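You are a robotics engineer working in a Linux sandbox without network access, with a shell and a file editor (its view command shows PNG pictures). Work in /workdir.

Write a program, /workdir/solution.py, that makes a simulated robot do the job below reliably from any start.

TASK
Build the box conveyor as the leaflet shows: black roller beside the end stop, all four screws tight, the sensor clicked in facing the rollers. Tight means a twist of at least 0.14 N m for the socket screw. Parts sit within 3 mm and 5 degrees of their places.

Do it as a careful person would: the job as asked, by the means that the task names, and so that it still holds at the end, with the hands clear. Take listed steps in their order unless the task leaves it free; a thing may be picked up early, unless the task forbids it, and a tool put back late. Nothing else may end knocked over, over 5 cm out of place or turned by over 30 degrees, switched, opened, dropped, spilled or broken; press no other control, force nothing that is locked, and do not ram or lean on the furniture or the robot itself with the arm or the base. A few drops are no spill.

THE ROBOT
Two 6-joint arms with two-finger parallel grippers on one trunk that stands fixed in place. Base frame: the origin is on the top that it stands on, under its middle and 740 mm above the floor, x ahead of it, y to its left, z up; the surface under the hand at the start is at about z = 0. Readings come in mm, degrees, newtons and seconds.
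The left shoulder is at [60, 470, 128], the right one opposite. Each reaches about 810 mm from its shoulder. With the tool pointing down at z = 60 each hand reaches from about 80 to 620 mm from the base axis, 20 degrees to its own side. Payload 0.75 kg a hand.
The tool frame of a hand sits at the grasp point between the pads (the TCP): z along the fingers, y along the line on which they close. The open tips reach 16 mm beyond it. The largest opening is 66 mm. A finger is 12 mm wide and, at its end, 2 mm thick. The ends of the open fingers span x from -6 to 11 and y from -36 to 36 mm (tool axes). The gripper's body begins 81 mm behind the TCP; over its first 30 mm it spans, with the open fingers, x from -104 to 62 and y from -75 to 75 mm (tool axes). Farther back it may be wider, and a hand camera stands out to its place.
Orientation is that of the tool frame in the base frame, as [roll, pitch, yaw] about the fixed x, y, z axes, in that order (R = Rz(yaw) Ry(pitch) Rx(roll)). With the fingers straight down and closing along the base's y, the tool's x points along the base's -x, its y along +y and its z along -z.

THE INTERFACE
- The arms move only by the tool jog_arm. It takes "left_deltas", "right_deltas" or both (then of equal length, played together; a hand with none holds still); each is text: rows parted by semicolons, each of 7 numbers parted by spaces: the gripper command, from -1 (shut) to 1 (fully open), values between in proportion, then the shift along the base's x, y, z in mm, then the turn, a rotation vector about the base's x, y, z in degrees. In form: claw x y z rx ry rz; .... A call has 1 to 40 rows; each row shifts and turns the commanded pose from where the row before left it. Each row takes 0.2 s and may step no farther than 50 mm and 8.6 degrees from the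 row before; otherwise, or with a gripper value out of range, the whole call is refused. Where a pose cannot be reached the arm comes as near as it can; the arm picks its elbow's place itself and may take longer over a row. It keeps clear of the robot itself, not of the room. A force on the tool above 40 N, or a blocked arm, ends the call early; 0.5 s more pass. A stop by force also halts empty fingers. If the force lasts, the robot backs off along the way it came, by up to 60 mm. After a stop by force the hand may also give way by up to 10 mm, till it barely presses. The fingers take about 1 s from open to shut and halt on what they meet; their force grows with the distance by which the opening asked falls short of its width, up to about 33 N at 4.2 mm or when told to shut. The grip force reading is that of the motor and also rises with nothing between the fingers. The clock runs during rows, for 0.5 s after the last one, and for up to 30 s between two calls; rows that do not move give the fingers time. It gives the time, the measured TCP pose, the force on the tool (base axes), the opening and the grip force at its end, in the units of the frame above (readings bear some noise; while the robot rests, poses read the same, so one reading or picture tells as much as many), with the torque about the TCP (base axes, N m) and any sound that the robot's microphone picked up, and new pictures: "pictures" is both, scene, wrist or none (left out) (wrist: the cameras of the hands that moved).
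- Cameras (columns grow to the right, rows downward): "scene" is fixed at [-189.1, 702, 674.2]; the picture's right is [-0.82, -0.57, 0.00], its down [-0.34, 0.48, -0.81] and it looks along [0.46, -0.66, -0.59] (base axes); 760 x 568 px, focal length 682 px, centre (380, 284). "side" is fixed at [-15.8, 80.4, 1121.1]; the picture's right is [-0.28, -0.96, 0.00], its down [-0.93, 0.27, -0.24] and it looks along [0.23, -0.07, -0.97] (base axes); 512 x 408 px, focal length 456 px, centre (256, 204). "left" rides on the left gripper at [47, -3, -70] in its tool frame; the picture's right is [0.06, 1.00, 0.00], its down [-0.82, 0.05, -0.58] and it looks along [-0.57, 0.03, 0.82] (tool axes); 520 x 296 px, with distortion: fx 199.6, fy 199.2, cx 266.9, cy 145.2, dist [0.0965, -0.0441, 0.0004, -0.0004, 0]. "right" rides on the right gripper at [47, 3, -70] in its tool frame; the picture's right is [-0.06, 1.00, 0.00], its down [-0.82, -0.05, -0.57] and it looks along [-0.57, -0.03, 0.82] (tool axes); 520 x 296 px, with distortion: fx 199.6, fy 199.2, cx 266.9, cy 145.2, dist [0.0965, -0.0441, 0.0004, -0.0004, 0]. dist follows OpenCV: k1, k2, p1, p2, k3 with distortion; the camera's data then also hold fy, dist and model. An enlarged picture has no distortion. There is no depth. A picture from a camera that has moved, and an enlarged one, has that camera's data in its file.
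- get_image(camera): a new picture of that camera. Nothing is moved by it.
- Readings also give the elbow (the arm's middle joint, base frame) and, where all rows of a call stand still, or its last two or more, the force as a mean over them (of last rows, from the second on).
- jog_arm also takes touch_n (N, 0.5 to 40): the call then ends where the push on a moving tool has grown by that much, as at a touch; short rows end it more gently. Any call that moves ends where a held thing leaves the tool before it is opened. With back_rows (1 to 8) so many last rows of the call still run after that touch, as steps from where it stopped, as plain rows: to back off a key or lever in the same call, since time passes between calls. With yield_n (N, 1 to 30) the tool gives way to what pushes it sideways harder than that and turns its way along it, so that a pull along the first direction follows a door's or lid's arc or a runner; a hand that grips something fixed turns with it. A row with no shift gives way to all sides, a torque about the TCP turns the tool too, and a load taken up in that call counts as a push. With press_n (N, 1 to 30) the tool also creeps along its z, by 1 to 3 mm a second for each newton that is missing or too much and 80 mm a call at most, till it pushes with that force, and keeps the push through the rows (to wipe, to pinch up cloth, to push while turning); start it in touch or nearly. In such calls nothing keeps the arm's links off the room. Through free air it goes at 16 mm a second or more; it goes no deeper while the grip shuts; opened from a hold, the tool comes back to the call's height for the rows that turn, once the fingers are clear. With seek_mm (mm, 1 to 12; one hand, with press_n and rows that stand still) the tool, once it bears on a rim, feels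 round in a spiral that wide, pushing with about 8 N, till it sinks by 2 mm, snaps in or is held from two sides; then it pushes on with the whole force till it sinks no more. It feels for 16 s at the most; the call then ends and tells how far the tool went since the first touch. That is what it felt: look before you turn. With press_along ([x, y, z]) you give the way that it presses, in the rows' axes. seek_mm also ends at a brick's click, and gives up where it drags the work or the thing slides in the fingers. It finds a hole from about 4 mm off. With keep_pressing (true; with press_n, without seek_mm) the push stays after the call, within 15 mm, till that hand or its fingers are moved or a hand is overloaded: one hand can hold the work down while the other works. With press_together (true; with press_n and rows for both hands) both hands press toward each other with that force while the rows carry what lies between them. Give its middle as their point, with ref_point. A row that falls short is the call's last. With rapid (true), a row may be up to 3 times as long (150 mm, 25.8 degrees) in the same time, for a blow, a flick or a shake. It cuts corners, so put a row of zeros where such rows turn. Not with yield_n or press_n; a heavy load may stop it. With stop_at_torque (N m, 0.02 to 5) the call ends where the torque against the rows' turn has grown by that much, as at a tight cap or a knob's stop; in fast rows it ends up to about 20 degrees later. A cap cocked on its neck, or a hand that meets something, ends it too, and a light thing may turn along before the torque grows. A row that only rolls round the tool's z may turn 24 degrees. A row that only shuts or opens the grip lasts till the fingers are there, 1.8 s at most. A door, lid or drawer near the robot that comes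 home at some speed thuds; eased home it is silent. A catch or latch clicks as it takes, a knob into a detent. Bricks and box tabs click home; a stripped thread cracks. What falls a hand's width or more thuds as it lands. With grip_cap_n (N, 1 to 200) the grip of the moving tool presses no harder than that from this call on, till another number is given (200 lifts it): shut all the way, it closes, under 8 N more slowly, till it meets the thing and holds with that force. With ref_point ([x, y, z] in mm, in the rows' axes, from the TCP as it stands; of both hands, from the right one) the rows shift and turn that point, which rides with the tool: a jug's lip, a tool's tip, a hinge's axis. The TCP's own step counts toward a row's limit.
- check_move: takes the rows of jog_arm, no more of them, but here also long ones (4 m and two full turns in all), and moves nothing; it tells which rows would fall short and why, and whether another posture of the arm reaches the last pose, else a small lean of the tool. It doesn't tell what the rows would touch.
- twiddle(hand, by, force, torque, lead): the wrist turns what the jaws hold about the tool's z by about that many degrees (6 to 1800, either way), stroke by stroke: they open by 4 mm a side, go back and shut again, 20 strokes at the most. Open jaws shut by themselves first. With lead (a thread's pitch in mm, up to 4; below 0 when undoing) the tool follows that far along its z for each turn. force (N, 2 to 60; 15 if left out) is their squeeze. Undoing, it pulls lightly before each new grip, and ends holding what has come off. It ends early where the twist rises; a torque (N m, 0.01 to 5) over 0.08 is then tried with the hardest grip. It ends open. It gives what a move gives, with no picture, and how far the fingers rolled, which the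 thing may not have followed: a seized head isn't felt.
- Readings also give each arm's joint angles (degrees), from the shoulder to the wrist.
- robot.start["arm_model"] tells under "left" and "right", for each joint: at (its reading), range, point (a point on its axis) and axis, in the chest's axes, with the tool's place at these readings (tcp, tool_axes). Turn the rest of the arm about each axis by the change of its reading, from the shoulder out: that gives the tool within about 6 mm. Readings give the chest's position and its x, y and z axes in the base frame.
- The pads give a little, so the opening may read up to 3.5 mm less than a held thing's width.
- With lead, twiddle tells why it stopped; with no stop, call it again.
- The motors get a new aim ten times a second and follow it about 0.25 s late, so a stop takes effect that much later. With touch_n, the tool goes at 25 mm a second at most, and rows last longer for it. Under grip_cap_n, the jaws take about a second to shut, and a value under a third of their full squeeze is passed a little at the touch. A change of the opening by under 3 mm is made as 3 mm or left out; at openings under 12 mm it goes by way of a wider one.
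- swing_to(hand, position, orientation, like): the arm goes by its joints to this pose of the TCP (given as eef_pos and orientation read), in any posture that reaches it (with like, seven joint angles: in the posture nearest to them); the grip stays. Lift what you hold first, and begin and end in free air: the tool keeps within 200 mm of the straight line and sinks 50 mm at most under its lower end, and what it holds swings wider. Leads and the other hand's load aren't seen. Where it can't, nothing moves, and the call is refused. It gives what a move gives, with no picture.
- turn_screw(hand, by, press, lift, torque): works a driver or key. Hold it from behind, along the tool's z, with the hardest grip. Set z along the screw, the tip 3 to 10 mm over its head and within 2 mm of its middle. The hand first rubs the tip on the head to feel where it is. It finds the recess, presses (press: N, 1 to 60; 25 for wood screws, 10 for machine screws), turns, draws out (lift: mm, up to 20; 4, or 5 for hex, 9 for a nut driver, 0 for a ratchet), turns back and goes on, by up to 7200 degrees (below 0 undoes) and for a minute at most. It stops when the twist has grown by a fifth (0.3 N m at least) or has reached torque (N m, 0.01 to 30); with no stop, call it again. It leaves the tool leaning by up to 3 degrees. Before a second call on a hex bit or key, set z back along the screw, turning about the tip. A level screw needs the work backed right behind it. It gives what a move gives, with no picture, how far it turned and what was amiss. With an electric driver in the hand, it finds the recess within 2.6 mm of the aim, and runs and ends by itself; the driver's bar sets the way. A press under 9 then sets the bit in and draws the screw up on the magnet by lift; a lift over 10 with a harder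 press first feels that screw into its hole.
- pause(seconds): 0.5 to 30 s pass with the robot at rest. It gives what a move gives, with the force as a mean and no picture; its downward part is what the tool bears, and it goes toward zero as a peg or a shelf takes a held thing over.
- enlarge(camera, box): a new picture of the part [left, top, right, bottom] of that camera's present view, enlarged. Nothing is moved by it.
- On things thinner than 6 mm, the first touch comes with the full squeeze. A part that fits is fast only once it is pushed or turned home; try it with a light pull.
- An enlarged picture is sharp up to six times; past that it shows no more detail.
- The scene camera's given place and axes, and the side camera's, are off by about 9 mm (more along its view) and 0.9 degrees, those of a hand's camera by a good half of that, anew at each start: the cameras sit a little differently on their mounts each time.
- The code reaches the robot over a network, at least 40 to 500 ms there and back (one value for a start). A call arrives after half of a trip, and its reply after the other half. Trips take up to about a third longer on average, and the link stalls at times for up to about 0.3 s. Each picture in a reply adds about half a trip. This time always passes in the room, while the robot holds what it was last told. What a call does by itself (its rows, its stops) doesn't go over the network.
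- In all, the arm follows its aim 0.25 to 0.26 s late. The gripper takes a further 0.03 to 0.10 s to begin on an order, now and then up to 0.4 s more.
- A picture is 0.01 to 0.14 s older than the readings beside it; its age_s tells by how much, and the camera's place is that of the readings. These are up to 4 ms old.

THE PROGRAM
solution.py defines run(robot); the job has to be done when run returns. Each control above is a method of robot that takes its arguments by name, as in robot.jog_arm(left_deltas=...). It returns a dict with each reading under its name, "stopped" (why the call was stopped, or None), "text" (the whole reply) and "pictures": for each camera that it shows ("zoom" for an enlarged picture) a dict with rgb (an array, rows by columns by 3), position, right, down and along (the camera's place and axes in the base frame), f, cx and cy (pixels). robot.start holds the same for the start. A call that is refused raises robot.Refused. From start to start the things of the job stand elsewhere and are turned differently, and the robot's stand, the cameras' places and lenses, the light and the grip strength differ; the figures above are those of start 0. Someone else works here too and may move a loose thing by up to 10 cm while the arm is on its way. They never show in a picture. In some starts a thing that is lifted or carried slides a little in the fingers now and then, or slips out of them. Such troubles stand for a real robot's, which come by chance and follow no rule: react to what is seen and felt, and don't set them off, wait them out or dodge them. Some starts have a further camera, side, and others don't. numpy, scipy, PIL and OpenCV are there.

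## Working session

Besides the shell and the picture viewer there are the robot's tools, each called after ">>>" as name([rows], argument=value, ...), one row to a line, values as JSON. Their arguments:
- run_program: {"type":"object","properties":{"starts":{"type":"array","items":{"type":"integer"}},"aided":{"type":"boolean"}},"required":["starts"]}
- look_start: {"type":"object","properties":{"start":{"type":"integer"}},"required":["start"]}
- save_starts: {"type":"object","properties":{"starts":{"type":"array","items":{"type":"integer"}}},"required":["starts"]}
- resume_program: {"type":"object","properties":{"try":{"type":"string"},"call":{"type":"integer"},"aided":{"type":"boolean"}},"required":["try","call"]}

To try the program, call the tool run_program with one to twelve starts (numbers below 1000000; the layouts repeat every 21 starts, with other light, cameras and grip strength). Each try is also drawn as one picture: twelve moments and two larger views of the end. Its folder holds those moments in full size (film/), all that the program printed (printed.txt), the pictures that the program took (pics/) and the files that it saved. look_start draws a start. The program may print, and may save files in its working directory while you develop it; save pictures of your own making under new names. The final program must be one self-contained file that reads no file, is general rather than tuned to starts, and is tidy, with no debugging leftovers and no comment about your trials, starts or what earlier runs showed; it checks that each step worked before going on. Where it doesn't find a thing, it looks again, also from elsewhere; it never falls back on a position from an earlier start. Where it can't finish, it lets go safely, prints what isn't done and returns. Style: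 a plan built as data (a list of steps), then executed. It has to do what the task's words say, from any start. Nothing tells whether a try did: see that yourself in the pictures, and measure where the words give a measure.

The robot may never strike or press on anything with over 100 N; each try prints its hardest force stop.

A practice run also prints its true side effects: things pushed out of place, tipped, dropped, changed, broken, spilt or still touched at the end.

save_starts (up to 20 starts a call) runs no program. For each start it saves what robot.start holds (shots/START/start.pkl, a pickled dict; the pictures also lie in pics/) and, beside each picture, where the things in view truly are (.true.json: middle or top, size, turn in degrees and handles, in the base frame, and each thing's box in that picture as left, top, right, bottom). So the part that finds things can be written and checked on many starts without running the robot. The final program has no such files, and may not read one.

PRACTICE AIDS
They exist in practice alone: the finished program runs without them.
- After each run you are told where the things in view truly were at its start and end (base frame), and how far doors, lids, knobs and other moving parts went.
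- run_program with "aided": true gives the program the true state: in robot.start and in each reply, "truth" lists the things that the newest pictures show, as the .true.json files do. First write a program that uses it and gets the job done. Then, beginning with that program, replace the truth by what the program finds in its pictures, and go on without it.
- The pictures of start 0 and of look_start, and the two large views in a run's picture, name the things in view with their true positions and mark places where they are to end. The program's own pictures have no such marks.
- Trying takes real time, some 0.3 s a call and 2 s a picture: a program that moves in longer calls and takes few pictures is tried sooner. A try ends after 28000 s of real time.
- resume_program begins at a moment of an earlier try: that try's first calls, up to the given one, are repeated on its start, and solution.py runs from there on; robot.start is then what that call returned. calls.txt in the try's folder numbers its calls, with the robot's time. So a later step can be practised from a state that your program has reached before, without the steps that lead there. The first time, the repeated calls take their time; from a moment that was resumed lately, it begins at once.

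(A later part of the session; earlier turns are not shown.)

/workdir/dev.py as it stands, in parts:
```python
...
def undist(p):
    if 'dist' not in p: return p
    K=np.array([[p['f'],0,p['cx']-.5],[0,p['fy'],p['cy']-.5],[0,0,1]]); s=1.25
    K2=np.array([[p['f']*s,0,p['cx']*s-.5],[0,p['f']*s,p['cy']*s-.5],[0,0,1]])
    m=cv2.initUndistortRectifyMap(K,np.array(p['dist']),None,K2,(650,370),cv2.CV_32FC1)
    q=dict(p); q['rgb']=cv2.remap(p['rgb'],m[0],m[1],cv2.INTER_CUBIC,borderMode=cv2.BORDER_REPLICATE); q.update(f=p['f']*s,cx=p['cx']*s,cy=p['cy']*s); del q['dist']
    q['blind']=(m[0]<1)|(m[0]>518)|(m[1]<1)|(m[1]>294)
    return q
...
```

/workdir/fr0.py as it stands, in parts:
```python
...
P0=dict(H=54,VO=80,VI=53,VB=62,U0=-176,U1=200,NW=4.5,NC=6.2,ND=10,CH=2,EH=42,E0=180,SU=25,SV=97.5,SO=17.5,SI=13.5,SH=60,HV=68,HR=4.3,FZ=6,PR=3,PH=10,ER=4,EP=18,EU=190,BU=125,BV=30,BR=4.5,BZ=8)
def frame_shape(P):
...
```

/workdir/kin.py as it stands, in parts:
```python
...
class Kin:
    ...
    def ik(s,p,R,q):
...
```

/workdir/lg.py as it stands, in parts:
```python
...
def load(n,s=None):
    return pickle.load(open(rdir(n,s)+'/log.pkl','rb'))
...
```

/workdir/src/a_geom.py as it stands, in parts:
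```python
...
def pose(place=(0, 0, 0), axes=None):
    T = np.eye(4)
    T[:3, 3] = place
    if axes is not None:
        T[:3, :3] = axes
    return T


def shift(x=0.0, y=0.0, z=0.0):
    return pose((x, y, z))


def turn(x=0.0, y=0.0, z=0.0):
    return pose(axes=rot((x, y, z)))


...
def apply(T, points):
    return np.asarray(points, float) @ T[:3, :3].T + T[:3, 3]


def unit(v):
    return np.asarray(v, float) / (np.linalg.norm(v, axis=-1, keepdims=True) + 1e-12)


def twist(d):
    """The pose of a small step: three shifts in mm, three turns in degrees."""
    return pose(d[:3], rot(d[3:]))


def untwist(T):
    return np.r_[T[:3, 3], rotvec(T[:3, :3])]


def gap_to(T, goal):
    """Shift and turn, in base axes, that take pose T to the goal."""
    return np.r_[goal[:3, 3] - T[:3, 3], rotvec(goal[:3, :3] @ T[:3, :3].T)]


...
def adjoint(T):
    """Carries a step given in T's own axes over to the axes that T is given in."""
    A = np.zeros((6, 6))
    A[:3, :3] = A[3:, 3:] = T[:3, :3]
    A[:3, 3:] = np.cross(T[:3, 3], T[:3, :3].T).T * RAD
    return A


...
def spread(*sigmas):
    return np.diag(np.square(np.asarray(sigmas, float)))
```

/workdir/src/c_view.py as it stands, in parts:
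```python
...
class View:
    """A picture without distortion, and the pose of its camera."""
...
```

View /workdir/v/a.png

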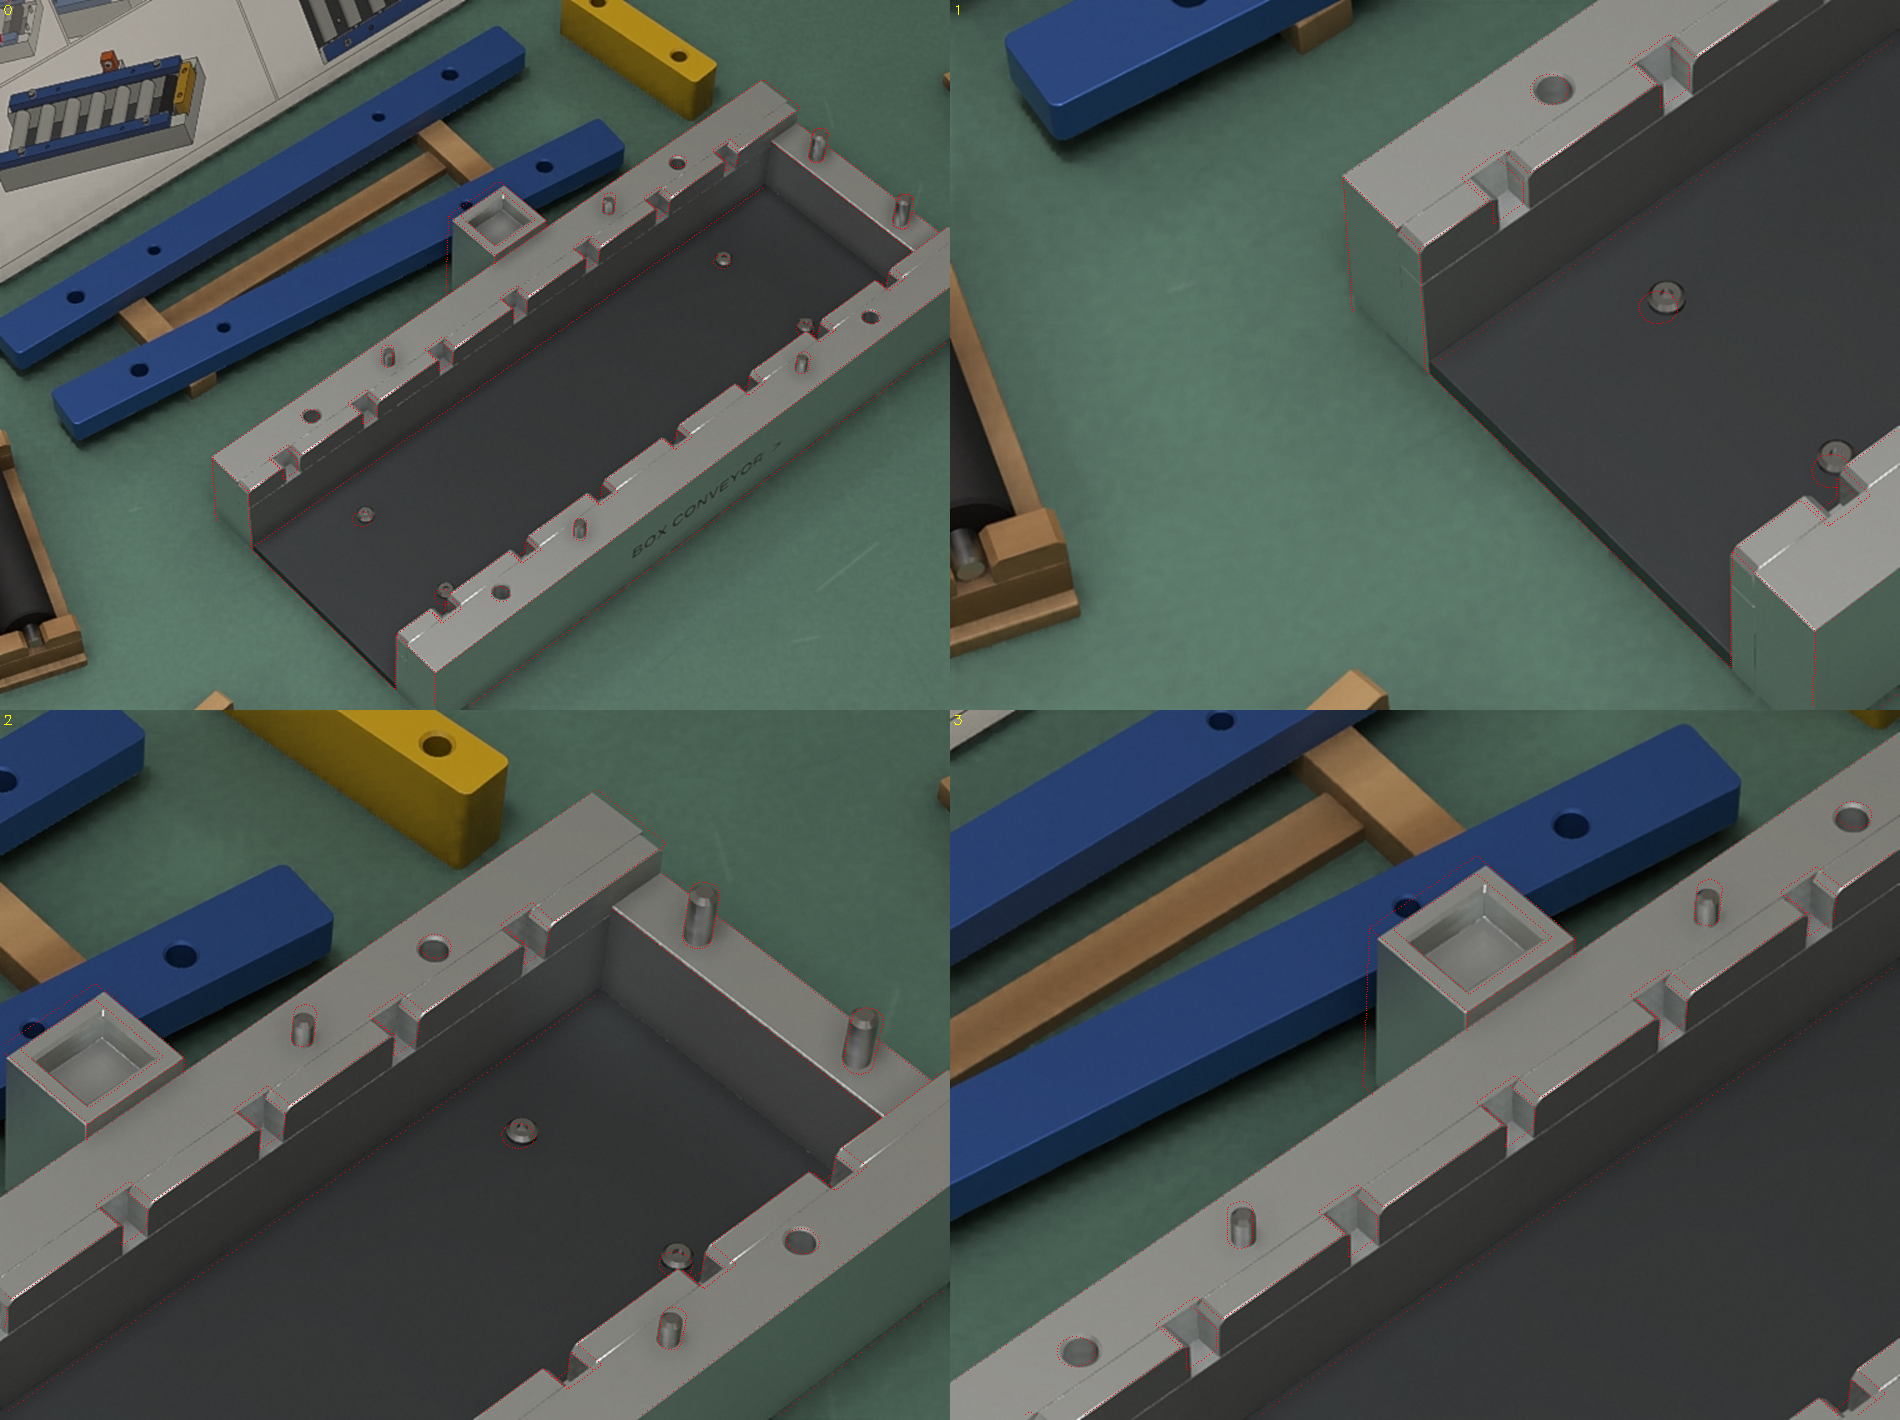

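```bash
cd /workdir; cat > an3.py <<'E'
from fr0 import *
import sys
P=dict(P0,VB=61.5,NC=6,SO=17,SV=96.5,SU=25.5,SH=59,PH=9,EP=17,BZ=10)
S=frame_shape(P)
def fmask(rgb):
    g=cv2.GaussianBlur(rgb.max(2).astype(np.float32),(0,0),1)
    m=cv2.morphologyEx((g<45).astype(np.uint8),cv2.MORPH_OPEN,np.ones((7,7)))
    n,l=cv2.connectedComponents(m); b=np.unique(np.r_[l[-1],l[:,0],l[:,-1]]); m=np.isin(l,b[b>0])
    return cv2.dilate(m.astype(np.uint8),np.ones((7,7)))>0
def mkview(e):
    p=undist(list(e['pictures'].values())[0]); v=View(p); v.blind=fmask(v.rgb)|p.get('blind',False); return v
def tool(st,h): return pose(st[h+'_eef_pos'],Rotation.from_euler('xyz',st[h+'_orientation'],degrees=True).as_matrix())
TF=shift(303,-65,0)@turn(z=-89.5)
def acquire(v,Tt,E0,rng,n=12,sg=(5,5,5,2.5,2.5,2)):
    # E: true tool = Tt@E ; frame as seen with nominal camera = Tt E^-1 Tt^-1 TF
    best=None
    for k in range(n):
        E=E0@twist(rng.normal(size=6)*sg*(k>0))
        G=Tt@inv(E)@inv(Tt)@TF; A=adjoint(inv(G)@Tt)
        f=Fit(S,[v],G,A@spread(*sg)@A.T*2,widths=(12,7,4,2,1))
        if best is None or f.share*f.support**.5>best.share*best.support**.5: best=f
    return best
if __name__=='__main__':
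  for st in (2,23,44):
    L=load(6,st); rng=np.random.default_rng(0); out=[]; E0={'left':np.eye(4),'right':np.eye(4)}
    for i,e in enumerate(L):
        if e['tag'] not in('cal','stair','cpic'): continue
        h=e['cam']; v=mkview(e); Tt=tool(e['state'],h)
        f=acquire(v,Tt,E0[h],rng,n=8 if e['tag']!='stair' else 3)
        E=inv(Tt)@TF@inv(f.T)@Tt
        if f.share>.55: E0[h]=E
        out.append(dict(i=i,h=h,tag=e['tag'],Tt=Tt,E=E,T=f.T,share=f.share,info=f.information,q=e['state'][h+'_joint angles']))
        if st==23: print(i,h,e['tag'],Tt[:3,3],np.array(e['state'][h+'_joint angles'])[[0,1,3,4,5,6]],gap_to(Tt,Tt@E),'%.2f %d'%(f.share,f.count))
    pickle.dump(out,open('cal%d.pkl'%st,'wb'))
E
time python3 an3.py
```

```text
3 right cpic [348.  -91.7  95.8] [52.7 25.6 79.3  0.  74.5 52.7] [ 2.62 -2.68 10.38 -0.53 -1.06  2.24] 0.72 445
7 right cpic [387.  -93.3  85.9] [49.1 31.2 72.   0.  76.7 49. ] [ 1.2  -1.48 10.39 -1.4  -1.47  1.91] 0.72 548
11 right cpic [ 298.1 -242.    91.8] [ 43.    1.8 114.8   1.3  65.6 -47.2] [ 8.66  3.26  8.98 -1.88 -2.59  2.5 ] 0.75 603
14 right cpic [ 358.  -153.6   93.1] [ 46.1  19.2  90.1   1.3  71.7 -44.4] [ 5.82  4.67  9.14 -1.7  -2.57  1.97] 0.74 550
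18 right cpic [ 357.3 -202.2   83.1] [ 41.4  14.6  99.2   1.2  68.5 -19.5] [ 7.42  2.02  8.61 -1.52 -1.89  2.34] 0.77 568
22 right cal [ 357.9 -106.9  187.7] [ 46.1  13.6  81.3  11.2  73.4 138.8] [-7.79  1.71  5.72 -2.13 -3.43  1.34] 0.80 449
24 right cal [271.3  45.9 149.2] [ 76.7  38.9  50.2 -25.7  86.3  87. ] [-3.27  0.55 12.01 -0.38 -2.18  1.3 ] 0.76 350
26 right cal [ 251.5 -157.8  211.6] [ 58.   11.6  79.5   0.9 104.2 101.4] [ 4.71  0.47  9.2  -1.1  -1.89  1.19] 0.78 366
28 right cal [ 306.  -218.9  192.9] [ 52.2   4.2  92.8 -11.6  91.8  -1.9] [ 6.8   2.74  9.83 -1.28 -2.99  1.62] 0.78 596
30 right cal [373.4 -99.9 194.2] [ 43.2  25.5  62.1  16.   92.5 140.4] [14.48 -7.8   8.27  1.79  4.73  0.32] 0.61 449
32 right cal [231.  -16.9 163.8] [ 66.6  33.7  53.4   6.8 102.1  22.9] [ 9.34  2.57  8.11 -1.43 -1.31  0.67] 0.77 493
34 right cal [ 337.3 -215.5  153.8] [37.4  9.  93.6  9.9 84.4 51.7] [ 4.09 -5.72  7.69 -1.23 -1.45  1.88] 0.80 377
36 right cal [ 230.3 -185.1  145.3] [ 67.    0.4 106.8 -13.3  78.7 107.1] [ 2.41  0.41 12.86 -0.12 -2.02  2.51] 0.76 401
38 right cal [ 243.  -113.3  141.5] [ 69.3   5.  101.9 -14.4  66.1   5.1] [23.14  7.36  1.33  1.26  7.12  2.46] 0.56 465
40 right cal [278.7 -67.8 108.9] [49.5 32.  72.4 28.5 92.5 46.2] [ 6.04 -4.8   1.3  -1.5  -1.23  1.6 ] 0.72 831
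42 right cal [344.7 -89.7 124.9] [ 42.7  12.4 100.5  34.2  50.3 -54.7] [ 2.35  0.57  4.93 -2.8  -2.23  2.17] 0.72 417
44 right cal [276.3  34.  108.9] [70.2 40.3 52.1 -9.4 85.3 81.3] [-0.97 -1.08  9.52 -0.45 -2.48  1.56] 0.74 418
46 right cal [237.3 -62.9 116.4] [ 64.3   8.9 102.3   6.1  51.8  19.8] [ 5.69 -1.65  8.19 -0.64 -1.97  2.63] 0.76 380
48 right cal [ 218.9 -195.5  130. ] [ 66.2   1.7 108.3 -10.   80.3  60.7] [ 8.05  0.14 14.37 -0.17 -1.35  2.34] 0.76 536
50 right cal [ 231.2 -123.4  115.2] [ 67.7  -0.1 114.2  -9.9  50.9  54.5] [ 3.97 -1.19 11.68 -0.3  -1.55  2.56] 0.74 708
52 right cal [ 260.3 -228.   214.1] [ 40.5  -5.6 100.8  15.6  90.5   9.8] [13.14 -7.07  3.65 -0.97 -1.    1.89] 0.82 451
54 right cal [ 247.4 -106.4  174.8] [ 53.5   6.   95.2  20.   74.  -25.9] [ 9.53  0.88  3.62 -1.76 -2.11  1.75] 0.76 429
56 right cal [259.5 -48.8 188.7] [67.  21.3 68.5 -5.5 89.9 67.1] [ 4.51 -1.11 10.54 -0.58 -1.55  1.24] 0.79 528
58 right cal [ 321.9 -163.5  154.5] [ 52.9  15.9  83.7  -6.9  89.9 -35.2] [ 6.35  6.39  8.64 -1.51 -3.08  1.7 ] 0.78 621
60 right cal [ 223.5 -245.3  137.6] [ 34.7 -27.2 141.3  37.8  48.4  81.9] [-1.46 -8.13  4.85 -1.3  -1.18  2.47] 0.78 426
62 right cal [ 246.2 -171.1  181.5] [ 58.9  -1.1 100.3  -1.5  80.3  55.4] [ 8.94 -2.1  10.82 -0.83 -1.3   1.82] 0.79 605
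64 right cal [242.7 -74.5 163. ] [60.  10.1 90.7 12.1 71.4 32.9] [ 8.28 -2.68  7.53 -1.28 -1.16  1.57] 0.76 493
66 right cal [240.  -91.8 172.5] [68.6 10.  88.3 -8.6 78.9 43.2] [ 6.94  1.08 12.48 -0.76 -1.61  1.57] 0.76 615
68 right cal [246.7 -73.8 153.4] [ 66.3   4.5 101.   -4.   55.3  46.8] [ 3.68 -1.15 10.6  -0.99 -1.65  1.93] 0.77 491
70 right cal [296.3 -10.7 163.8] [ 58.9  33.6  53.4  10.1  92.9 -37.2] [ 5.24  6.17  4.12 -1.43 -2.86  0.97] 0.81 297
72 right cal [358.8 -79.3 129.8] [ 41.3  40.3  54.1  29.7 102.5  90.8] [-3.85 -3.35  4.35 -1.74 -3.67  1.05] 0.75 580
74 right cal [ 288.5 -122.8  243.7] [ 57.4   1.2  86.9  -1.7  77.4 122.9] [-2.4   1.97  4.82 -1.82 -2.83  1.09] 0.83 353
76 right cal [ 259.6 -111.5  186.9] [ 67.4  16.4  77.5 -13.5  95.8 135.7] [-1.74  3.41  8.54 -0.86 -2.69  1.57] 0.79 394
78 right cal [ 230.6 -108.   121.4] [ 59.1   8.1 101.4  12.5  66.9  43.4] [ 6.84 -4.4   6.98 -0.84 -1.67  2.13] 0.75 726
80 right cal [371.  -99.2 145.8] [ 51.   41.9  43.4  -2.7 112.1 144.9] [-7.03  5.91  8.46 -1.61 -3.64  1.32] 0.77 369
83 right stair [ 341.9 -165.4  130.1] [47.  12.5 92.6  0.5 74.3 47. ] [ 4.81 -4.99 10.68  0.1  -0.77  2.52] 0.73 422
85 right stair [ 342.9 -166.4  129.7] [46.8 12.6 92.6  0.6 74.3 46.9] [ 4.23 -2.9  10.3  -0.99 -1.2   2.18] 0.80 405
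87 right stair [ 343.8 -167.3  128.6] [46.6 12.7 92.6  0.6 74.3 46.7] [ 4.29 -2.78 10.37 -0.98 -1.17  2.16] 0.78 416
89 right stair [ 344.8 -167.8  127. ] [46.4 13.  92.5  0.6 74.3 46.5] [ 4.5  -2.86 10.51 -1.04 -1.13  2.19] 0.79 404
91 right stair [ 347.2 -167.4  127.4] [46.3 13.2 92.1  0.6 74.3 46.4] [ 4.12 -2.83 10.3  -1.11 -1.26  2.17] 0.79 419
93 right stair [ 347.4 -167.3  127.6] [46.3 13.2 92.1  0.6 74.3 46.4] [ 4.19 -2.8  10.25 -1.11 -1.22  2.16] 0.79 408
95 right stair [ 347.4 -167.3  127.4] [46.3 13.2 92.1  0.6 74.3 46.4] [ 4.18 -2.75 10.35 -1.13 -1.24  2.14] 0.79 408
97 right stair [ 345.4 -167.   126.2] [46.4 13.2 92.3  0.6 74.3 46.5] [ 4.21 -2.6  10.35 -1.13 -1.12  2.12] 0.78 412
99 right stair [ 343.1 -167.2  123.6] [46.7 13.2 92.8  0.6 74.1 46.7] [ 4.37 -3.03 10.47 -0.92 -1.15  2.17] 0.78 399
101 right stair [ 341.4 -166.3  123.4] [46.9 13.2 92.9  0.6 74.1 47. ] [ 4.13 -2.67 10.42 -0.96 -1.29  2.13] 0.77 401
103 right stair [ 341.1 -165.2  123.5] [47.  13.2 92.9  0.6 74.1 47.1] [ 4.25 -2.92 10.29 -0.93 -1.16  2.16] 0.76 412
105 right stair [ 340.8 -163.2  125.1] [47.2 13.2 92.5  0.6 74.1 47.3] [ 4.19 -3.31 10.44 -0.8  -1.24  2.18] 0.77 414
107 right stair [ 341.2 -160.7  127.1] [47.4 13.4 92.   0.6 74.2 47.4] [ 4.17 -2.97 10.37 -0.89 -1.23  2.16] 0.78 410
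109 right stair [ 341.3 -160.4  127.3] [47.4 13.4 91.9  0.6 74.2 47.4] [ 4.28 -2.9  10.44 -0.91 -1.17  2.16] 0.76 438
111 right stair [ 341.4 -160.4  127.2] [47.4 13.4 91.9  0.6 74.3 47.4] [ 4.22 -2.82 10.49 -0.91 -1.18  2.15] 0.77 431
113 right stair [ 342.  -162.4  125.8] [47.2 13.4 92.2  0.6 74.3 47.2] [ 4.08 -2.71 10.64 -0.98 -1.28  2.15] 0.77 418
115 right stair [ 341.6 -164.   124.3] [47.1 13.4 92.4  0.6 74.2 47.1] [ 4.24 -3.05 10.55 -0.83 -1.25  2.2 ] 0.78 404
117 right stair [ 341.  -165.6  123.6] [47.  13.4 92.6  0.6 74.4 47. ] [ 4.31 -2.68 10.53 -0.99 -1.24  2.12] 0.76 399
119 right stair [ 340.1 -166.9  124.5] [47.  13.4 92.5  0.6 75.1 47. ] [ 4.61 -2.77 10.28 -0.96 -1.09  2.16] 0.79 379
121 right stair [ 340.1 -167.2  126.3] [46.9 13.4 92.1  0.6 75.7 47. ] [ 4.26 -2.91 10.6  -1.   -1.29  2.07] 0.79 378
123 right stair [ 340.  -167.7  129.5] [46.9 13.3 91.6  0.6 76.6 47. ] [ 4.33 -2.89 10.32 -0.92 -1.26  2.13] 0.76 397
125 right stair [ 340.6 -166.9  130.4] [46.9 13.3 91.4  0.6 76.4 47. ] [ 4.02 -2.83 10.45 -0.92 -1.35  2.08] 0.77 401
127 right stair [ 342.1 -165.1  130.5] [46.9 13.2 91.5  0.6 75.8 47. ] [ 4.31 -2.59 10.52 -1.04 -1.22  2.06] 0.77 422
129 right stair [ 342.3 -165.4  128.1] [46.9 13.2 92.   0.6 75.1 47. ] [ 4.52 -2.7  10.48 -0.99 -1.18  2.1 ] 0.78 413
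131 right stair [ 342.5 -165.2  125.5] [46.9 13.2 92.5  0.6 74.3 47. ] [ 4.22 -2.81 10.45 -0.95 -1.18  2.17] 0.77 416
135 left cal [356.2  10.4 167.7] [ 49.2  31.4  59.3  22.7  79.4 -46. ] [-5.83 -5.79 -7.9   1.44 -4.88 -2.49] 0.77 487
137 left cal [246.1  68.2 151.5] [ 69.6  23.9  72.4 -10.   93.2  96.1] [22.13 -5.92 -9.42  1.71  7.8  -2.45] 0.53 258
139 left cal [290.   86.1 163.6] [ 50.9  35.2  55.4  20.1 112.6  58.3] [ -2.55  -3.24 -10.44   0.12  -3.25  -2.4 ] 0.74 466
141 left cal [253.4 -22.7 171.2] [64.7 34.8 50.1 10.2 92.4 54.6] [ 3.09 -6.99 -4.86  0.81 -2.73 -2.6 ] 0.73 701
143 left cal [251.8 -63.2 121.4] [61.9 41.9 49.8 24.4 83.8 60.3] [-0.31 -5.62 -7.9   0.64 -3.54 -2.61] 0.69 767
145 left cal [292.6  59.5 126. ] [ 53.8  24.2  77.2  16.3  79.9 122. ] [-2.05 -2.96 -7.58  1.5  -4.59 -3.92] 0.68 342
147 left cal [267.4  27.4 112.6] [ 53.6  17.2  96.1  36.4  53.5 -55. ] [-5.84 -5.39 -8.04  1.17 -4.7  -3.74] 0.75 454
149 left cal [341.4  86.1 149.5] [ 43.5  37.2  54.8  26.1 105.8  83.3] [20.41 -2.42 -5.3   0.44 12.55 -2.65] 0.57 369
151 left cal [264.1 120.9 157.5] [55.9  7.5 94.6  8.  74.6 -3.4] [-0.17 -7.08 -6.06  1.2  -4.12 -3.85] 0.77 499
153 left cal [215.3 -58.7 214.2] [ 72.   28.4  53.8   4.6  80.7 122.2] [ 3.54 -7.94 -2.43  0.7  -3.7  -2.45] 0.76 547
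155 left cal [350.9 102.1 157. ] [ 46.   11.2  92.   15.4  60.4 -54.3] [-3.91 -5.92 -6.07  1.93 -4.01 -3.45] 0.77 556
157 left cal [365.4  80.1 163. ] [ 43.   37.1  50.6  23.2 103.4  90.4] [-4.69 -1.61 -9.91  0.39 -3.91 -2.34] 0.77 313
159 left cal [249.8  -5.3 129.5] [ 74.   28.9  68.8 -15.4  78.4  13.6] [ 1.08 -8.59 -0.66  0.93 -3.55 -4.02] 0.75 587
161 left cal [296.   10.5 142.3] [ 55.8  22.9  77.6  19.9  66.7 136.5] [-2.68 -4.57 -8.02  1.53 -4.71 -3.51] 0.69 484
163 left cal [282.2  87.5 146.3] [61.6 20.8 77.4 -3.8 86.6 54.6] [ 2.75 -4.98 -2.7   0.87 -2.9  -3.92] 0.76 299
165 left cal [256.5  -6.9 188.1] [ 75.4  37.3  44.3 -21.  102.1  82.8] [ 7.54 -7.78  7.92  1.27 -0.21 -2.78] 0.73 368
167 left cal [296.4 -35.5 142.5] [65.6 24.3 75.9 -2.4 54.7 11.2] [ -2.34 -10.24  -2.93   1.25  -4.73  -3.61] 0.73 488
169 left cal [295.2  52.3 189.7] [ 63.1  22.1  67.   -6.   87.9 -29.1] [-0.01 -6.07 -3.59  1.03 -3.71 -3.15] 0.77 629
171 left cal [315.8  -0.6 168.1] [ 63.1  27.   64.2  -4.4  75.3 112.1] [ 0.17 -4.79 -2.83  1.32 -4.36 -3.5 ] 0.71 456
173 left cal [217.2 -10.3 140.3] [74.6 18.3 84.3 -8.1 59.6 22.9] [-0.17 -8.98  0.66  0.91 -3.84 -3.95] 0.75 526
175 left cal [274.  107.9 184. ] [ 53.8  -3.9 108.   15.7  50.  123.1] [-0.59 -5.53 -6.26  1.59 -4.78 -3.57] 0.78 312
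177 left cal [313.3   8.4 224.8] [56.5 33.5 42.3 12.7 98.5 66.9] [ 0.06 -6.09 -6.73  0.96 -3.77 -2.1 ] 0.78 449
179 left cal [244.   84.5 160.4] [ 60.8   5.8  97.2   8.7  64.4 -38.8] [  7.25  -5.4  -14.3   -2.06   0.82  -3.28] 0.56 506
181 left cal [317.   32.6 156.5] [ 55.2  18.3  81.6  12.4  63.1 -50.1] [-4.44 -6.45 -5.74  1.44 -4.89 -3.44] 0.76 561
183 left cal [254.1 -76.6 156.5] [ 73.9  33.1  57.7 -10.7  70.1  -3.7] [ 0.05 -9.43 -2.09  0.88 -4.17 -3.38] 0.75 451
185 left cal [239.5  54.6 127. ] [ 72.8  11.9  96.3 -16.4  59.5  74.9] [ 1.48 -9.86  1.08  1.1  -3.69 -4.5 ] 0.69 649
187 left cal [346.2   4.9 171.4] [47.3 36.9 51.4 31.7 89.  74.1] [ -5.35  -4.49 -10.53   0.92  -4.86  -2.33] 0.75 586
189 left cal [263.7 117.8 128.4] [ 68.9   1.  112.4 -24.3  50.2  62.1] [11.01 -8.5  -6.86 -0.49  3.24 -5.39] 0.51 427
191 left cal [290.8  67.7 125.1] [ 66.1  21.7  81.  -14.2  76.9 142.8] [ 1.66 -5.49 -0.86  1.65 -3.76 -4.2 ] 0.74 312
193 left cal [264.1  66.1 193.3] [62.9 20.3 68.9  0.7 92.9 29. ] [ 2.54 -5.98 -5.13  0.77 -3.39 -3.16] 0.72 515
196 left stair [300.5  64.1 130.5] [59.4 23.2 76.5 -0.1 79.5 58.9] [ 7.91 -9.11 -3.02  1.92 -0.81 -0.58] 0.43 293
198 left stair [300.9  64.6 129. ] [59.3 23.3 76.5 -0.1 79.4 58.9] [ 3.78 -2.71 -2.28 -0.32 -2.04 -4.2 ] 0.56 286
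200 left stair [302.3  65.3 126.2] [59.1 23.6 76.5 -0.1 79.4 58.9] [ 4.21 -0.13 -0.67 -1.11 -1.15 -5.4 ] 0.66 225
202 left stair [304.5  65.3 125.4] [58.9 23.9 76.3 -0.1 79.4 58.6] [ 5.02 -3.98 -1.19  0.73 -0.84 -4.33] 0.68 245
204 left stair [306.9  65.9 125.9] [58.6 24.  76.1 -0.1 79.5 58.4] [ 3.71 -0.28  1.31 -1.97 -0.58 -4.14] 0.48 307
206 left stair [307.1  65.7 126.2] [58.6 24.  76.  -0.1 79.5 58.4] [ 3.26  0.55  0.8  -2.32 -1.04 -4.44] 0.48 302
208 left stair [306.7  65.4 126.1] [58.7 24.  76.  -0.1 79.5 58.4] [ 4.66 -3.56 -1.32  0.64 -0.95 -4.39] 0.69 227
210 left stair [304.8  64.7 125.7] [58.9 24.  76.  -0.1 79.5 58.6] [ 4.44 -1.21 -0.64 -0.78 -1.01 -5.14] 0.63 272
212 left stair [302.9  64.9 124.1] [59.1 24.  76.3 -0.1 79.5 58.8] [ 4.   -1.52 -1.69 -0.79 -1.73 -4.53] 0.56 294
214 left stair [302.   66.5 121. ] [59.1 24.  76.9 -0.1 79.3 58.8] [ 4.04 -6.02 -3.66  1.32 -2.22 -3.37] 0.62 232
216 left stair [300.5  68.2 117.6] [59.1 24.  77.6 -0.1 79.  58.8] [ 4.03 -1.52 -0.8  -0.51 -1.03 -5.45] 0.70 201
218 left stair [299.9  70.  114.9] [59.1 24.  78.1 -0.1 78.8 58.8] [ 3.5  -5.07 -3.26  1.09 -2.31 -4.07] 0.65 220
220 left stair [300.8  72.3 112.9] [58.9 24.  78.6 -0.1 78.6 58.6] [ 3.7  -7.86 -3.4   2.12 -2.27 -3.2 ] 0.65 216
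222 left stair [300.8  72.6 113. ] [58.9 23.9 78.7 -0.1 78.6 58.6] [ 3.73 -7.02 -3.77  1.64 -2.43 -3.34] 0.69 205
224 left stair [301.4  71.7 114.3] [58.9 23.9 78.5 -0.1 78.6 58.6] [  5.63 -10.36  -5.02   3.91  -2.06  -1.64] 0.61 227
226 left stair [301.7  70.  117.1] [58.9 23.9 78.  -0.1 78.7 58.6] [  4.93 -10.49  -3.97   3.88  -1.85  -1.68] 0.65 204
228 left stair [301.8  68.3 120.2] [59.  23.8 77.4 -0.1 79.  58.7] [ 4.27 -6.97 -4.2   1.83 -2.24 -3.  ] 0.67 216
230 left stair [301.8  67.2 124. ] [59.1 23.8 76.6 -0.1 79.8 58.8] [ 3.69 -4.42 -3.45  0.58 -2.34 -3.64] 0.60 257
232 left stair [301.5  67.3 125.8] [59.1 23.9 76.3 -0.1 80.3 58.8] [ 3.48 -3.53 -3.51  0.19 -2.52 -4.08] 0.65 251
234 left stair [301.5  67.5 128.7] [59.1 23.8 75.7 -0.1 81.1 58.8] [ 3.58 -4.23 -4.08  0.62 -2.81 -4.  ] 0.62 262
236 left stair [301.9  66.5 132.9] [59.1 23.8 74.9 -0.2 81.7 58.8] [ 5.18 -3.75 -1.5   0.65 -1.   -4.13] 0.67 226
238 left stair [302.6  65.6 133.2] [59.1 23.8 74.9 -0.2 81.5 58.8] [ 5.62 -3.53 -1.64  0.5  -0.88 -4.36] 0.69 231
240 left stair [302.5  65.3 131.1] [59.1 23.8 75.3 -0.2 80.8 58.8] [10.11 -0.96  4.81 -2.29  2.95 -2.84] 0.42 304
242 left stair [302.7  64.8 128.2] [59.2 23.8 75.9 -0.2 80.1 58.8] [ 5.62 -3.21 -1.93  0.45 -0.94 -4.46] 0.60 285
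244 left stair [302.9  64.7 126.3] [59.2 23.8 76.2 -0.2 79.5 58.8] [ 4.77 -2.07 -0.7  -0.31 -0.83 -4.82] 0.59 288
real	1m32.391s
user	1m32.852s
sys	0m0.763s
```

```bash
cd /workdir; cat > an4.py <<'E'
from an3 import *
from kin import Kin
from scipy.optimize import least_squares
def chain(K,q):
    R=np.eye(3); t=np.zeros(3); P=[];A=[]
    for i in range(6):
        P.append(R@K.pt[i]+t); A.append(R@K.ax[i]); Ri=rot(K.ax[i]*(q[i]-K.at[i])); t=t+R@(K.pt[i]-Ri@K.pt[i]); R=R@Ri
    return np.array(P),np.array(A),pose(R@K.p0+t,R@K.R0)
def feats(K,q):
    P,A,T=chain(K,q); g=np.array([0,0,-1.])
    pts=[(2,P[2],0.6),(3,P[4],0.7),(5,apply(T,[0,0,-110]),0.7)]
    tau=np.zeros(6)
    for j in range(6):
        for l,p,m in pts:
            if l>j or l==5: tau[j]+=m*9.81*np.cross(p-P[j],g)@A[j]/1000
    return tau,P,A,T
def true_tool(K,q,x,mode):
    tau,P,A,T0=feats(K,q)
    dq=x[:6].copy()
    if mode>=1: dq[1:5]+=x[12:16]*tau[1:5]
    if mode>=2: dq[3:5]+=x[16:18]*np.tanh(tau[3:5]/.05)
    if mode>=3: dq+=x[18:24]*np.radians(q-K.at)
    T=chain(K,q+dq)[2]
    if mode>=4: T=shift(*(x[24]*unit(P[2]-P[1])+x[25]*unit(P[4]-P[2])))@twist(x[26:32]*[1,1,1,.1,.1,.1])@T
    return inv(T0)@T@twist(x[6:12])
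def run(st,modes,show=False,C=None):
    L0=load(6,st)[0]; C=C or pickle.load(open('cal%d.pkl'%st,'rb'))
    C=[c for c in C if c['share']>.66 and c['tag']!='stair']
    K={h:Kin(L0,h) for h in('left','right')}
    for c in C:
        c['qq']=K[c['h']].ik(c['Tt'][:3,3],c['Tt'][:3,:3],np.array(c['q'])[K[c['h']].k])
        cov=np.linalg.inv(c['info']+1e-6*np.eye(6)); A=adjoint(inv(c['T'])@c['Tt']); cov=cov*2+A@spread(.2,.2,.2,.07,.07,.07)@A.T
        c['W']=np.linalg.cholesky(np.linalg.inv(cov)).T
    N=32; sg=np.r_[[2]*6,4,4,4,.6,.6,.6,[1]*4,1,1,[1]*6,2,2,[2]*6]
    for mode in modes:
        def res(x,raw=False):
            F=TF@twist(np.r_[x[0],x[1],0,0,0,x[2]]); r=[]
            for c in C:
                xx=x[3:3+N] if c['h']=='left' else x[3+N:]
                E=true_tool(K[c['h']],c['qq'],xx,mode)
                G=c['Tt']@inv(E)@inv(c['Tt'])@F
                d=untwist(inv(c['T'])@G)
                r.append(gap_to(c['Tt']@E,F@inv(c['T'])@c['Tt']) if raw else c['W']@d)
            return np.array(r) if raw else np.r_[np.ravel(r),x[3:]/np.r_[sg,sg]]
        s=least_squares(res,np.zeros(3+2*N),loss='soft_l1',max_nfev=12)
        r=res(s.x,True); print(st,mode,'cost %.0f'%s.cost,len(C),'mad',np.median(np.abs(r),0)*1.48,s.x[:3])
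        if show: print(s.x[3:3+N]);print(s.x[3+N:])
    return s,C,r
if __name__=='__main__':
    run(23,[0,1,2,3,4],True)
    run(44,[0,1,2,3],True)
E
time python3 an4.py
```

```text
23 0 cost 1002 59 mad [2.94 1.63 1.89 0.35 0.72 0.22] [-0.63 -0.11 -0.7 ]
[ 1.5   0.71 -0.52 -3.56 -0.8  -1.23 -0.97 -0.26  0.96  0.06 -0.09  1.19  0.   -0.   -0.   -0.    0.   -0.   -0.    0.    0.    0.   -0.    0.    0.   -0.   -0.   -0.   -0.    0.    0.    0.  ]
[ 0.93 -0.32 -0.76 -2.55  0.23  0.16 -0.75 -1.82 -1.4   0.35  0.45  0.16  0.    0.    0.    0.    0.    0.    0.    0.    0.    0.    0.    0.    0.    0.    0.    0.    0.    0.    0.    0.  ]
23 1 cost 1345 59 mad [2.9  1.75 2.23 0.46 0.95 0.33] [-0.38 -0.07 -0.59]
[ 1.18  0.34  0.01 -2.93 -0.31 -1.36 -0.45 -0.21  0.26 -0.03 -0.41  1.35  0.1  -0.26 -0.27 -0.2  -0.    0.    0.    0.    0.   -0.   -0.   -0.    0.    0.    0.   -0.    0.    0.   -0.   -0.  ]
[ 0.29 -0.62 -0.21 -2.06  0.4  -0.29 -0.1  -0.83 -0.55  0.64  0.42 -0.29  0.03 -0.15  0.41  0.4   0.    0.    0.    0.    0.    0.    0.    0.    0.    0.    0.    0.    0.    0.    0.    0.  ]
23 2 cost 644 59 mad [2.48 0.91 1.12 0.34 0.65 0.17] [ 0.52  0.58 -0.48]
[ 1.46  0.83 -1.2  -3.62 -0.93 -1.31 -1.8  -0.39  2.77  0.17  0.07  0.94 -0.03  0.16 -0.81 -0.5  -0.05  0.11  0.   -0.    0.   -0.    0.   -0.    0.   -0.   -0.   -0.    0.   -0.    0.   -0.  ]
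[ 1.05 -0.09 -0.14 -2.77 -0.29  0.2  -2.18 -4.68 -7.3   0.04  0.43  0.05  0.04 -0.09 -0.48  0.67 -0.02  0.05  0.    0.    0.    0.    0.    0.    0.    0.    0.    0.    0.    0.    0.    0.  ]
23 3 cost 848 59 mad [2.02 1.41 1.47 0.34 0.72 0.18] [-0.16 -0.03 -0.75]
[ 1.71  0.39 -0.05 -3.64 -0.75 -1.21 -1.02 -0.41  0.29  0.24 -0.15  1.18  0.07 -0.11 -0.09 -0.15 -0.02 -0.05 -0.69 -0.55 -0.01  0.17  0.18 -0.07 -0.   -0.    0.   -0.    0.   -0.   -0.   -0.  ]
[ 0.84 -0.27 -0.11 -2.46  0.14  0.09 -0.96 -1.93 -0.76  0.42  0.44  0.09 -0.02 -0.17  0.26  0.02  0.12  0.11 -0.1   0.28 -0.21 -0.54 -0.66 -0.1   0.    0.    0.    0.    0.    0.    0.    0.  ]
23 4 cost 880 59 mad [2.09 1.21 1.11 0.32 0.69 0.26] [-0.11  0.02 -0.71]
[ 1.78  0.41 -0.1  -3.64 -0.92 -1.17 -1.15 -0.29  0.33  0.24 -0.1   1.13  0.05 -0.03 -0.09 -0.14  0.03 -0.07 -0.78 -0.67 -0.18  0.15  0.17 -0.06 -0.16  0.08 -0.08 -0.36 -0.04  0.14 -0.09 -0.15]
[ 0.93 -0.23 -0.11 -2.63 -0.    0.04 -1.34 -2.48 -1.01  0.2   0.54  0.04 -0.03 -0.12  0.27  0.07  0.19  0.05 -0.01  0.23 -0.23 -0.61 -0.71 -0.54  0.55 -0.11  0.05  0.25  0.59 -0.53 -0.12  0.16]
44 0 cost 610 57 mad [2.08 1.15 1.44 0.47 0.72 0.15] [ 0.23  0.52 -0.47]
[ 1.49  0.19 -0.29 -3.53 -0.92 -2.76 -5.71 -1.52  3.15 -0.01  0.53 -0.78 -0.    0.    0.    0.   -0.    0.   -0.   -0.   -0.   -0.    0.    0.    0.    0.   -0.   -0.    0.   -0.   -0.    0.  ]
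[ 1.02  0.2  -0.53 -2.62 -0.33 -0.05 -0.74  4.33 -1.47  0.65  0.17 -0.01  0.    0.    0.    0.    0.    0.    0.    0.    0.    0.    0.    0.    0.    0.    0.    0.    0.    0.    0.    0.  ]
44 1 cost 795 57 mad [2.5  1.22 1.98 0.34 0.88 0.16] [-0.04 -0.02 -0.45]
[ 1.67  0.86 -0.23 -3.9  -0.7  -0.89 -2.92 -0.88  0.42  0.09  0.01  0.85  0.   -0.16 -1.03  0.31 -0.    0.   -0.    0.    0.    0.   -0.    0.   -0.   -0.   -0.    0.    0.    0.   -0.   -0.  ]
[ 1.24  0.8  -0.22 -2.84 -0.12  0.08 -0.12  3.31 -0.78  0.25 -0.07  0.1  -0.06 -0.15  0.01  0.75  0.    0.    0.    0.    0.    0.    0.    0.    0.    0.    0.    0.    0.    0.    0.    0.  ]
44 2 cost 1012 57 mad [2.57 2.22 2.09 0.72 1.02 0.17] [ 0.02  0.01 -0.17]
[ 1.41  0.69 -0.05 -3.38 -0.41 -0.88 -1.55 -0.58  0.15  0.12 -0.48  0.86  0.06 -0.3  -0.    0.06 -0.2  -0.04 -0.   -0.   -0.   -0.    0.   -0.    0.   -0.   -0.   -0.    0.    0.   -0.   -0.  ]
[ 1.32  0.49 -0.08 -2.87 -0.04 -0.04 -0.19  1.58 -0.29  0.21 -0.02 -0.02 -0.01 -0.23  0.06  0.08 -0.05  0.1   0.    0.    0.    0.    0.    0.    0.    0.    0.    0.    0.    0.    0.    0.  ]
44 3 cost 1060 57 mad [3.07 2.14 2.13 0.67 1.02 0.23] [0.07 0.06 0.04]
[ 1.31  0.32 -0.06 -3.11 -0.15 -0.87 -1.38 -0.55  0.1   0.06 -0.52  0.85  0.14 -0.4  -0.06 -0.05 -0.2  -0.01 -0.11 -0.35  0.3   0.13 -0.01  0.05 -0.    0.    0.   -0.    0.    0.    0.   -0.  ]
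[ 1.39  0.18 -0.07 -2.89 -0.02 -0.13 -0.14  1.43 -0.28  0.17 -0.16 -0.12  0.05 -0.25  0.07  0.03  0.    0.01 -0.23 -0.23  0.02 -0.25 -0.32 -0.11  0.    0.    0.    0.    0.    0.    0.    0.  ]
real	3m9.668s
user	3m16.646s
sys	0m0.225s
```

```bash
cd /workdir; cat > an5.py <<'E'
from an4 import *
def design(K,q,Tt,mode):
    tau,P,A,T=feats(K,q)
    J=np.vstack([np.cross(A,T[:3,3]-P).T*RAD,A.T]); R=Tt[:3,:3]
    M=np.zeros((6,6)); M[:3,:3]=M[3:,3:]=R
    cols=[J,M]; sg=[[3]*6,[4,4,4,.7,.7,.7]]
    if 'g' in mode: cols.append((J*tau)[:,1:5]); sg.append([2]*4)
    if 'b' in mode: cols.append((J*np.tanh(tau/.03))[:,3:5]); sg.append([2]*2)
    if 's' in mode: cols.append(J*np.radians(q-K.at)); sg.append([2]*6)
    if 'c' in mode: cols+= [J*np.sin(np.radians(q)),J*np.cos(np.radians(q))]; sg.append([2]*12)
    if 'l' in mode: cols.append(np.c_[np.r_[unit(P[2]-P[1]),0,0,0],np.r_[unit(P[4]-P[2]),0,0,0]]); sg.append([2]*2)
    if 'a' in mode:
        for j in range(6):
            B=np.linalg.svd(K.ax[j][None])[2][1:]; Rj=np.eye(3)
            for i in range(j): Rj=Rj@rot(K.ax[i]*(q[i]-K.at[i]))
            a=B@Rj.T; cols.append(np.vstack([np.cross(a,T[:3,3]-P[j]).T*RAD,a.T])); cols.append(np.vstack([a.T,0*a.T])); sg.append([1,1,2,2])
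    return np.hstack(cols),np.concatenate(sg)
def run(st,mode,show=False,C=None,L0=None):
    L0=L0 or load(6,st)[0]; C=C or pickle.load(open('cal%d.pkl'%st,'rb'))
    C=[c for c in C if c['share']>.68 and c['tag']!='stair']
    K={h:Kin(L0,h) for h in('left','right')}
    D=[];Y=[];W=[]
    for c in C:
        Tt=c['Tt']; q=K[c['h']].ik(Tt[:3,3],Tt[:3,:3],np.array(c['q'])[K[c['h']].k]); c['qq']=q
        d,sg=design(K[c['h']],q,Tt,mode); z=0*d
        A=adjoint(pose(TF[:3,3]-Tt[:3,3],TF[:3,:3]))
        D.append(np.hstack([-A[:,[0,1,2,5]],d,z] if c['h']=='left' else [-A[:,[0,1,2,5]],z,d])); Y.append(gap_to(Tt,Tt@c['E']))
        cov=A@np.linalg.inv(c['info']+1e-6*np.eye(6))@A.T*2+spread(.2,.2,.2,.07,.07,.07)
        W.append(np.linalg.cholesky(np.linalg.inv(cov)).T)
    D=np.array(D);Y=np.array(Y);W=np.array(W); sg=np.r_[20,20,3,5,sg,sg]; w=np.ones(len(C))
    for it in range(15):
        a=(W@D*w[:,None,None]).reshape(-1,len(sg)); b=(np.einsum('nij,nj->ni',W,Y)*w[:,None]).ravel()
        x=np.linalg.solve(a.T@a+np.diag(sg**-2.),a.T@b); r=Y-D@x
        m=np.linalg.norm(np.einsum('nij,nj->ni',W,r),axis=1); w=1/np.sqrt(1+(m/max(3,np.median(m)))**2)
    n=(len(sg)-4)//2
    print(st,mode,len(C),'m %.1f'%np.median(m),'mad',np.median(np.abs(r),0)*1.48,x[:4])
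    if show: print(x[4:4+n]);print(x[4+n:])
    return C,r,m
if __name__=='__main__':
  for st in (23,44,2):
    for mode in ['','g','gb','gs','gc','ga','gal','gcal']: run(st,mode,mode in('g',))
E
time python3 an5.py
```

```text
23  59 m 6.1 mad [1.98 0.74 1.11 0.3  0.58 0.19] [ 0.22  1.71 -4.27 -0.48]
23 g 59 m 6.1 mad [1.91 0.7  1.12 0.31 0.58 0.18] [ 1.95  2.71 -6.29 -0.63]
[ 1.39  1.53 -1.81 -3.64 -1.04 -2.39 -1.43 -0.56  6.61  0.04  0.02  0.13 -0.06  0.22 -0.13  0.98]
[ 0.77  0.25 -0.75 -2.68 -0.75  0.11 -2.54 -4.82 -4.95 -0.07  0.52  0.01  0.02  0.16  0.69  0.44]
23 gb 59 m 5.8 mad [1.96 0.63 1.11 0.31 0.59 0.17] [ 1.93  2.78 -6.27 -0.64]
23 gs 59 m 5.0 mad [1.34 0.88 1.11 0.31 0.61 0.13] [ 2.49  3.24 -6.82 -0.68]
23 gc 59 m 5.2 mad [1.27 0.86 1.18 0.29 0.6  0.13] [ 1.8   3.44 -5.94 -0.63]
23 ga 59 m 4.6 mad [0.91 0.81 1.02 0.28 0.61 0.15] [-0.54  1.46 -5.7  -0.5 ]
23 gal 59 m 4.6 mad [0.89 0.81 1.05 0.28 0.62 0.15] [-0.54  1.49 -5.69 -0.5 ]
23 gcal 59 m 4.2 mad [0.87 0.7  1.01 0.3  0.53 0.13] [-0.61  4.18 -3.93 -0.53]
44  55 m 6.5 mad [2.09 0.84 1.57 0.31 0.7  0.16] [ 0.37  0.94 -4.57 -0.52]
44 g 55 m 6.0 mad [1.85 0.57 1.63 0.28 0.74 0.16] [ 2.38  2.57 -7.81 -0.69]
[ 1.38  1.96 -1.62 -3.61 -1.04 -2.24 -5.26 -1.71  5.48  0.07  0.32  0.12 -0.09  0.15  0.07  1.23]
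[ 0.75  0.46 -0.88 -2.69 -0.83 -0.08 -0.33  3.97  2.02  0.55 -0.02 -0.    0.    0.2   0.82  0.72]
44 gb 55 m 6.0 mad [1.72 0.56 1.56 0.29 0.73 0.16] [ 2.45  2.78 -8.01 -0.71]
44 gs 55 m 5.1 mad [1.15 0.86 1.25 0.34 0.69 0.16] [ 2.22  3.   -7.91 -0.66]
44 gc 55 m 5.1 mad [1.22 0.88 1.32 0.32 0.67 0.14] [ 1.55  3.19 -7.13 -0.62]
44 ga 55 m 4.2 mad [1.01 0.74 1.18 0.3  0.64 0.13] [-1.1   1.18 -6.5  -0.45]
44 gal 55 m 4.2 mad [0.96 0.75 1.2  0.31 0.63 0.13] [-1.09  1.2  -6.5  -0.45]
44 gcal 55 m 4.2 mad [0.89 0.6  1.16 0.28 0.59 0.13] [-0.55  3.65 -5.37 -0.53]
2  44 m 5.7 mad [2.01 0.89 1.18 0.3  0.72 0.13] [-0.22  1.84 -3.52 -0.48]
2 g 44 m 4.9 mad [2.   0.84 0.93 0.35 0.76 0.15] [ 2.13  3.53 -5.75 -0.74]
[ 1.35  1.53 -2.82 -3.56 -1.06 -2.57  0.25  2.93  0.13  0.35 -0.21  0.14 -0.07  0.44 -0.29  1.05]
[ 0.58  0.62 -0.82 -2.73 -0.54 -0.33 -6.6  -3.42  5.48  0.96  0.22 -0.02  0.02  0.1   0.34  0.41]
2 gb 44 m 4.9 mad [1.91 0.74 1.02 0.35 0.76 0.15] [ 2.15  3.69 -5.92 -0.76]
2 gs 44 m 4.6 mad [1.42 0.88 1.12 0.35 0.72 0.14] [ 2.5   3.67 -5.23 -0.73]
2 gc 44 m 4.5 mad [1.41 0.92 1.25 0.36 0.68 0.13] [ 1.69  3.97 -4.35 -0.67]
2 ga 44 m 3.9 mad [1.39 0.72 1.07 0.27 0.71 0.13] [-2.41  2.07 -5.86 -0.45]
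2 gal 44 m 3.9 mad [1.34 0.75 1.05 0.28 0.71 0.13] [-2.41  2.09 -6.   -0.45]
2 gcal 44 m 3.8 mad [1.23 0.72 1.05 0.24 0.58 0.13] [ 0.22  5.39 -4.48 -0.61]
real	0m2.633s
user	0m3.223s
sys	0m0.669s
```

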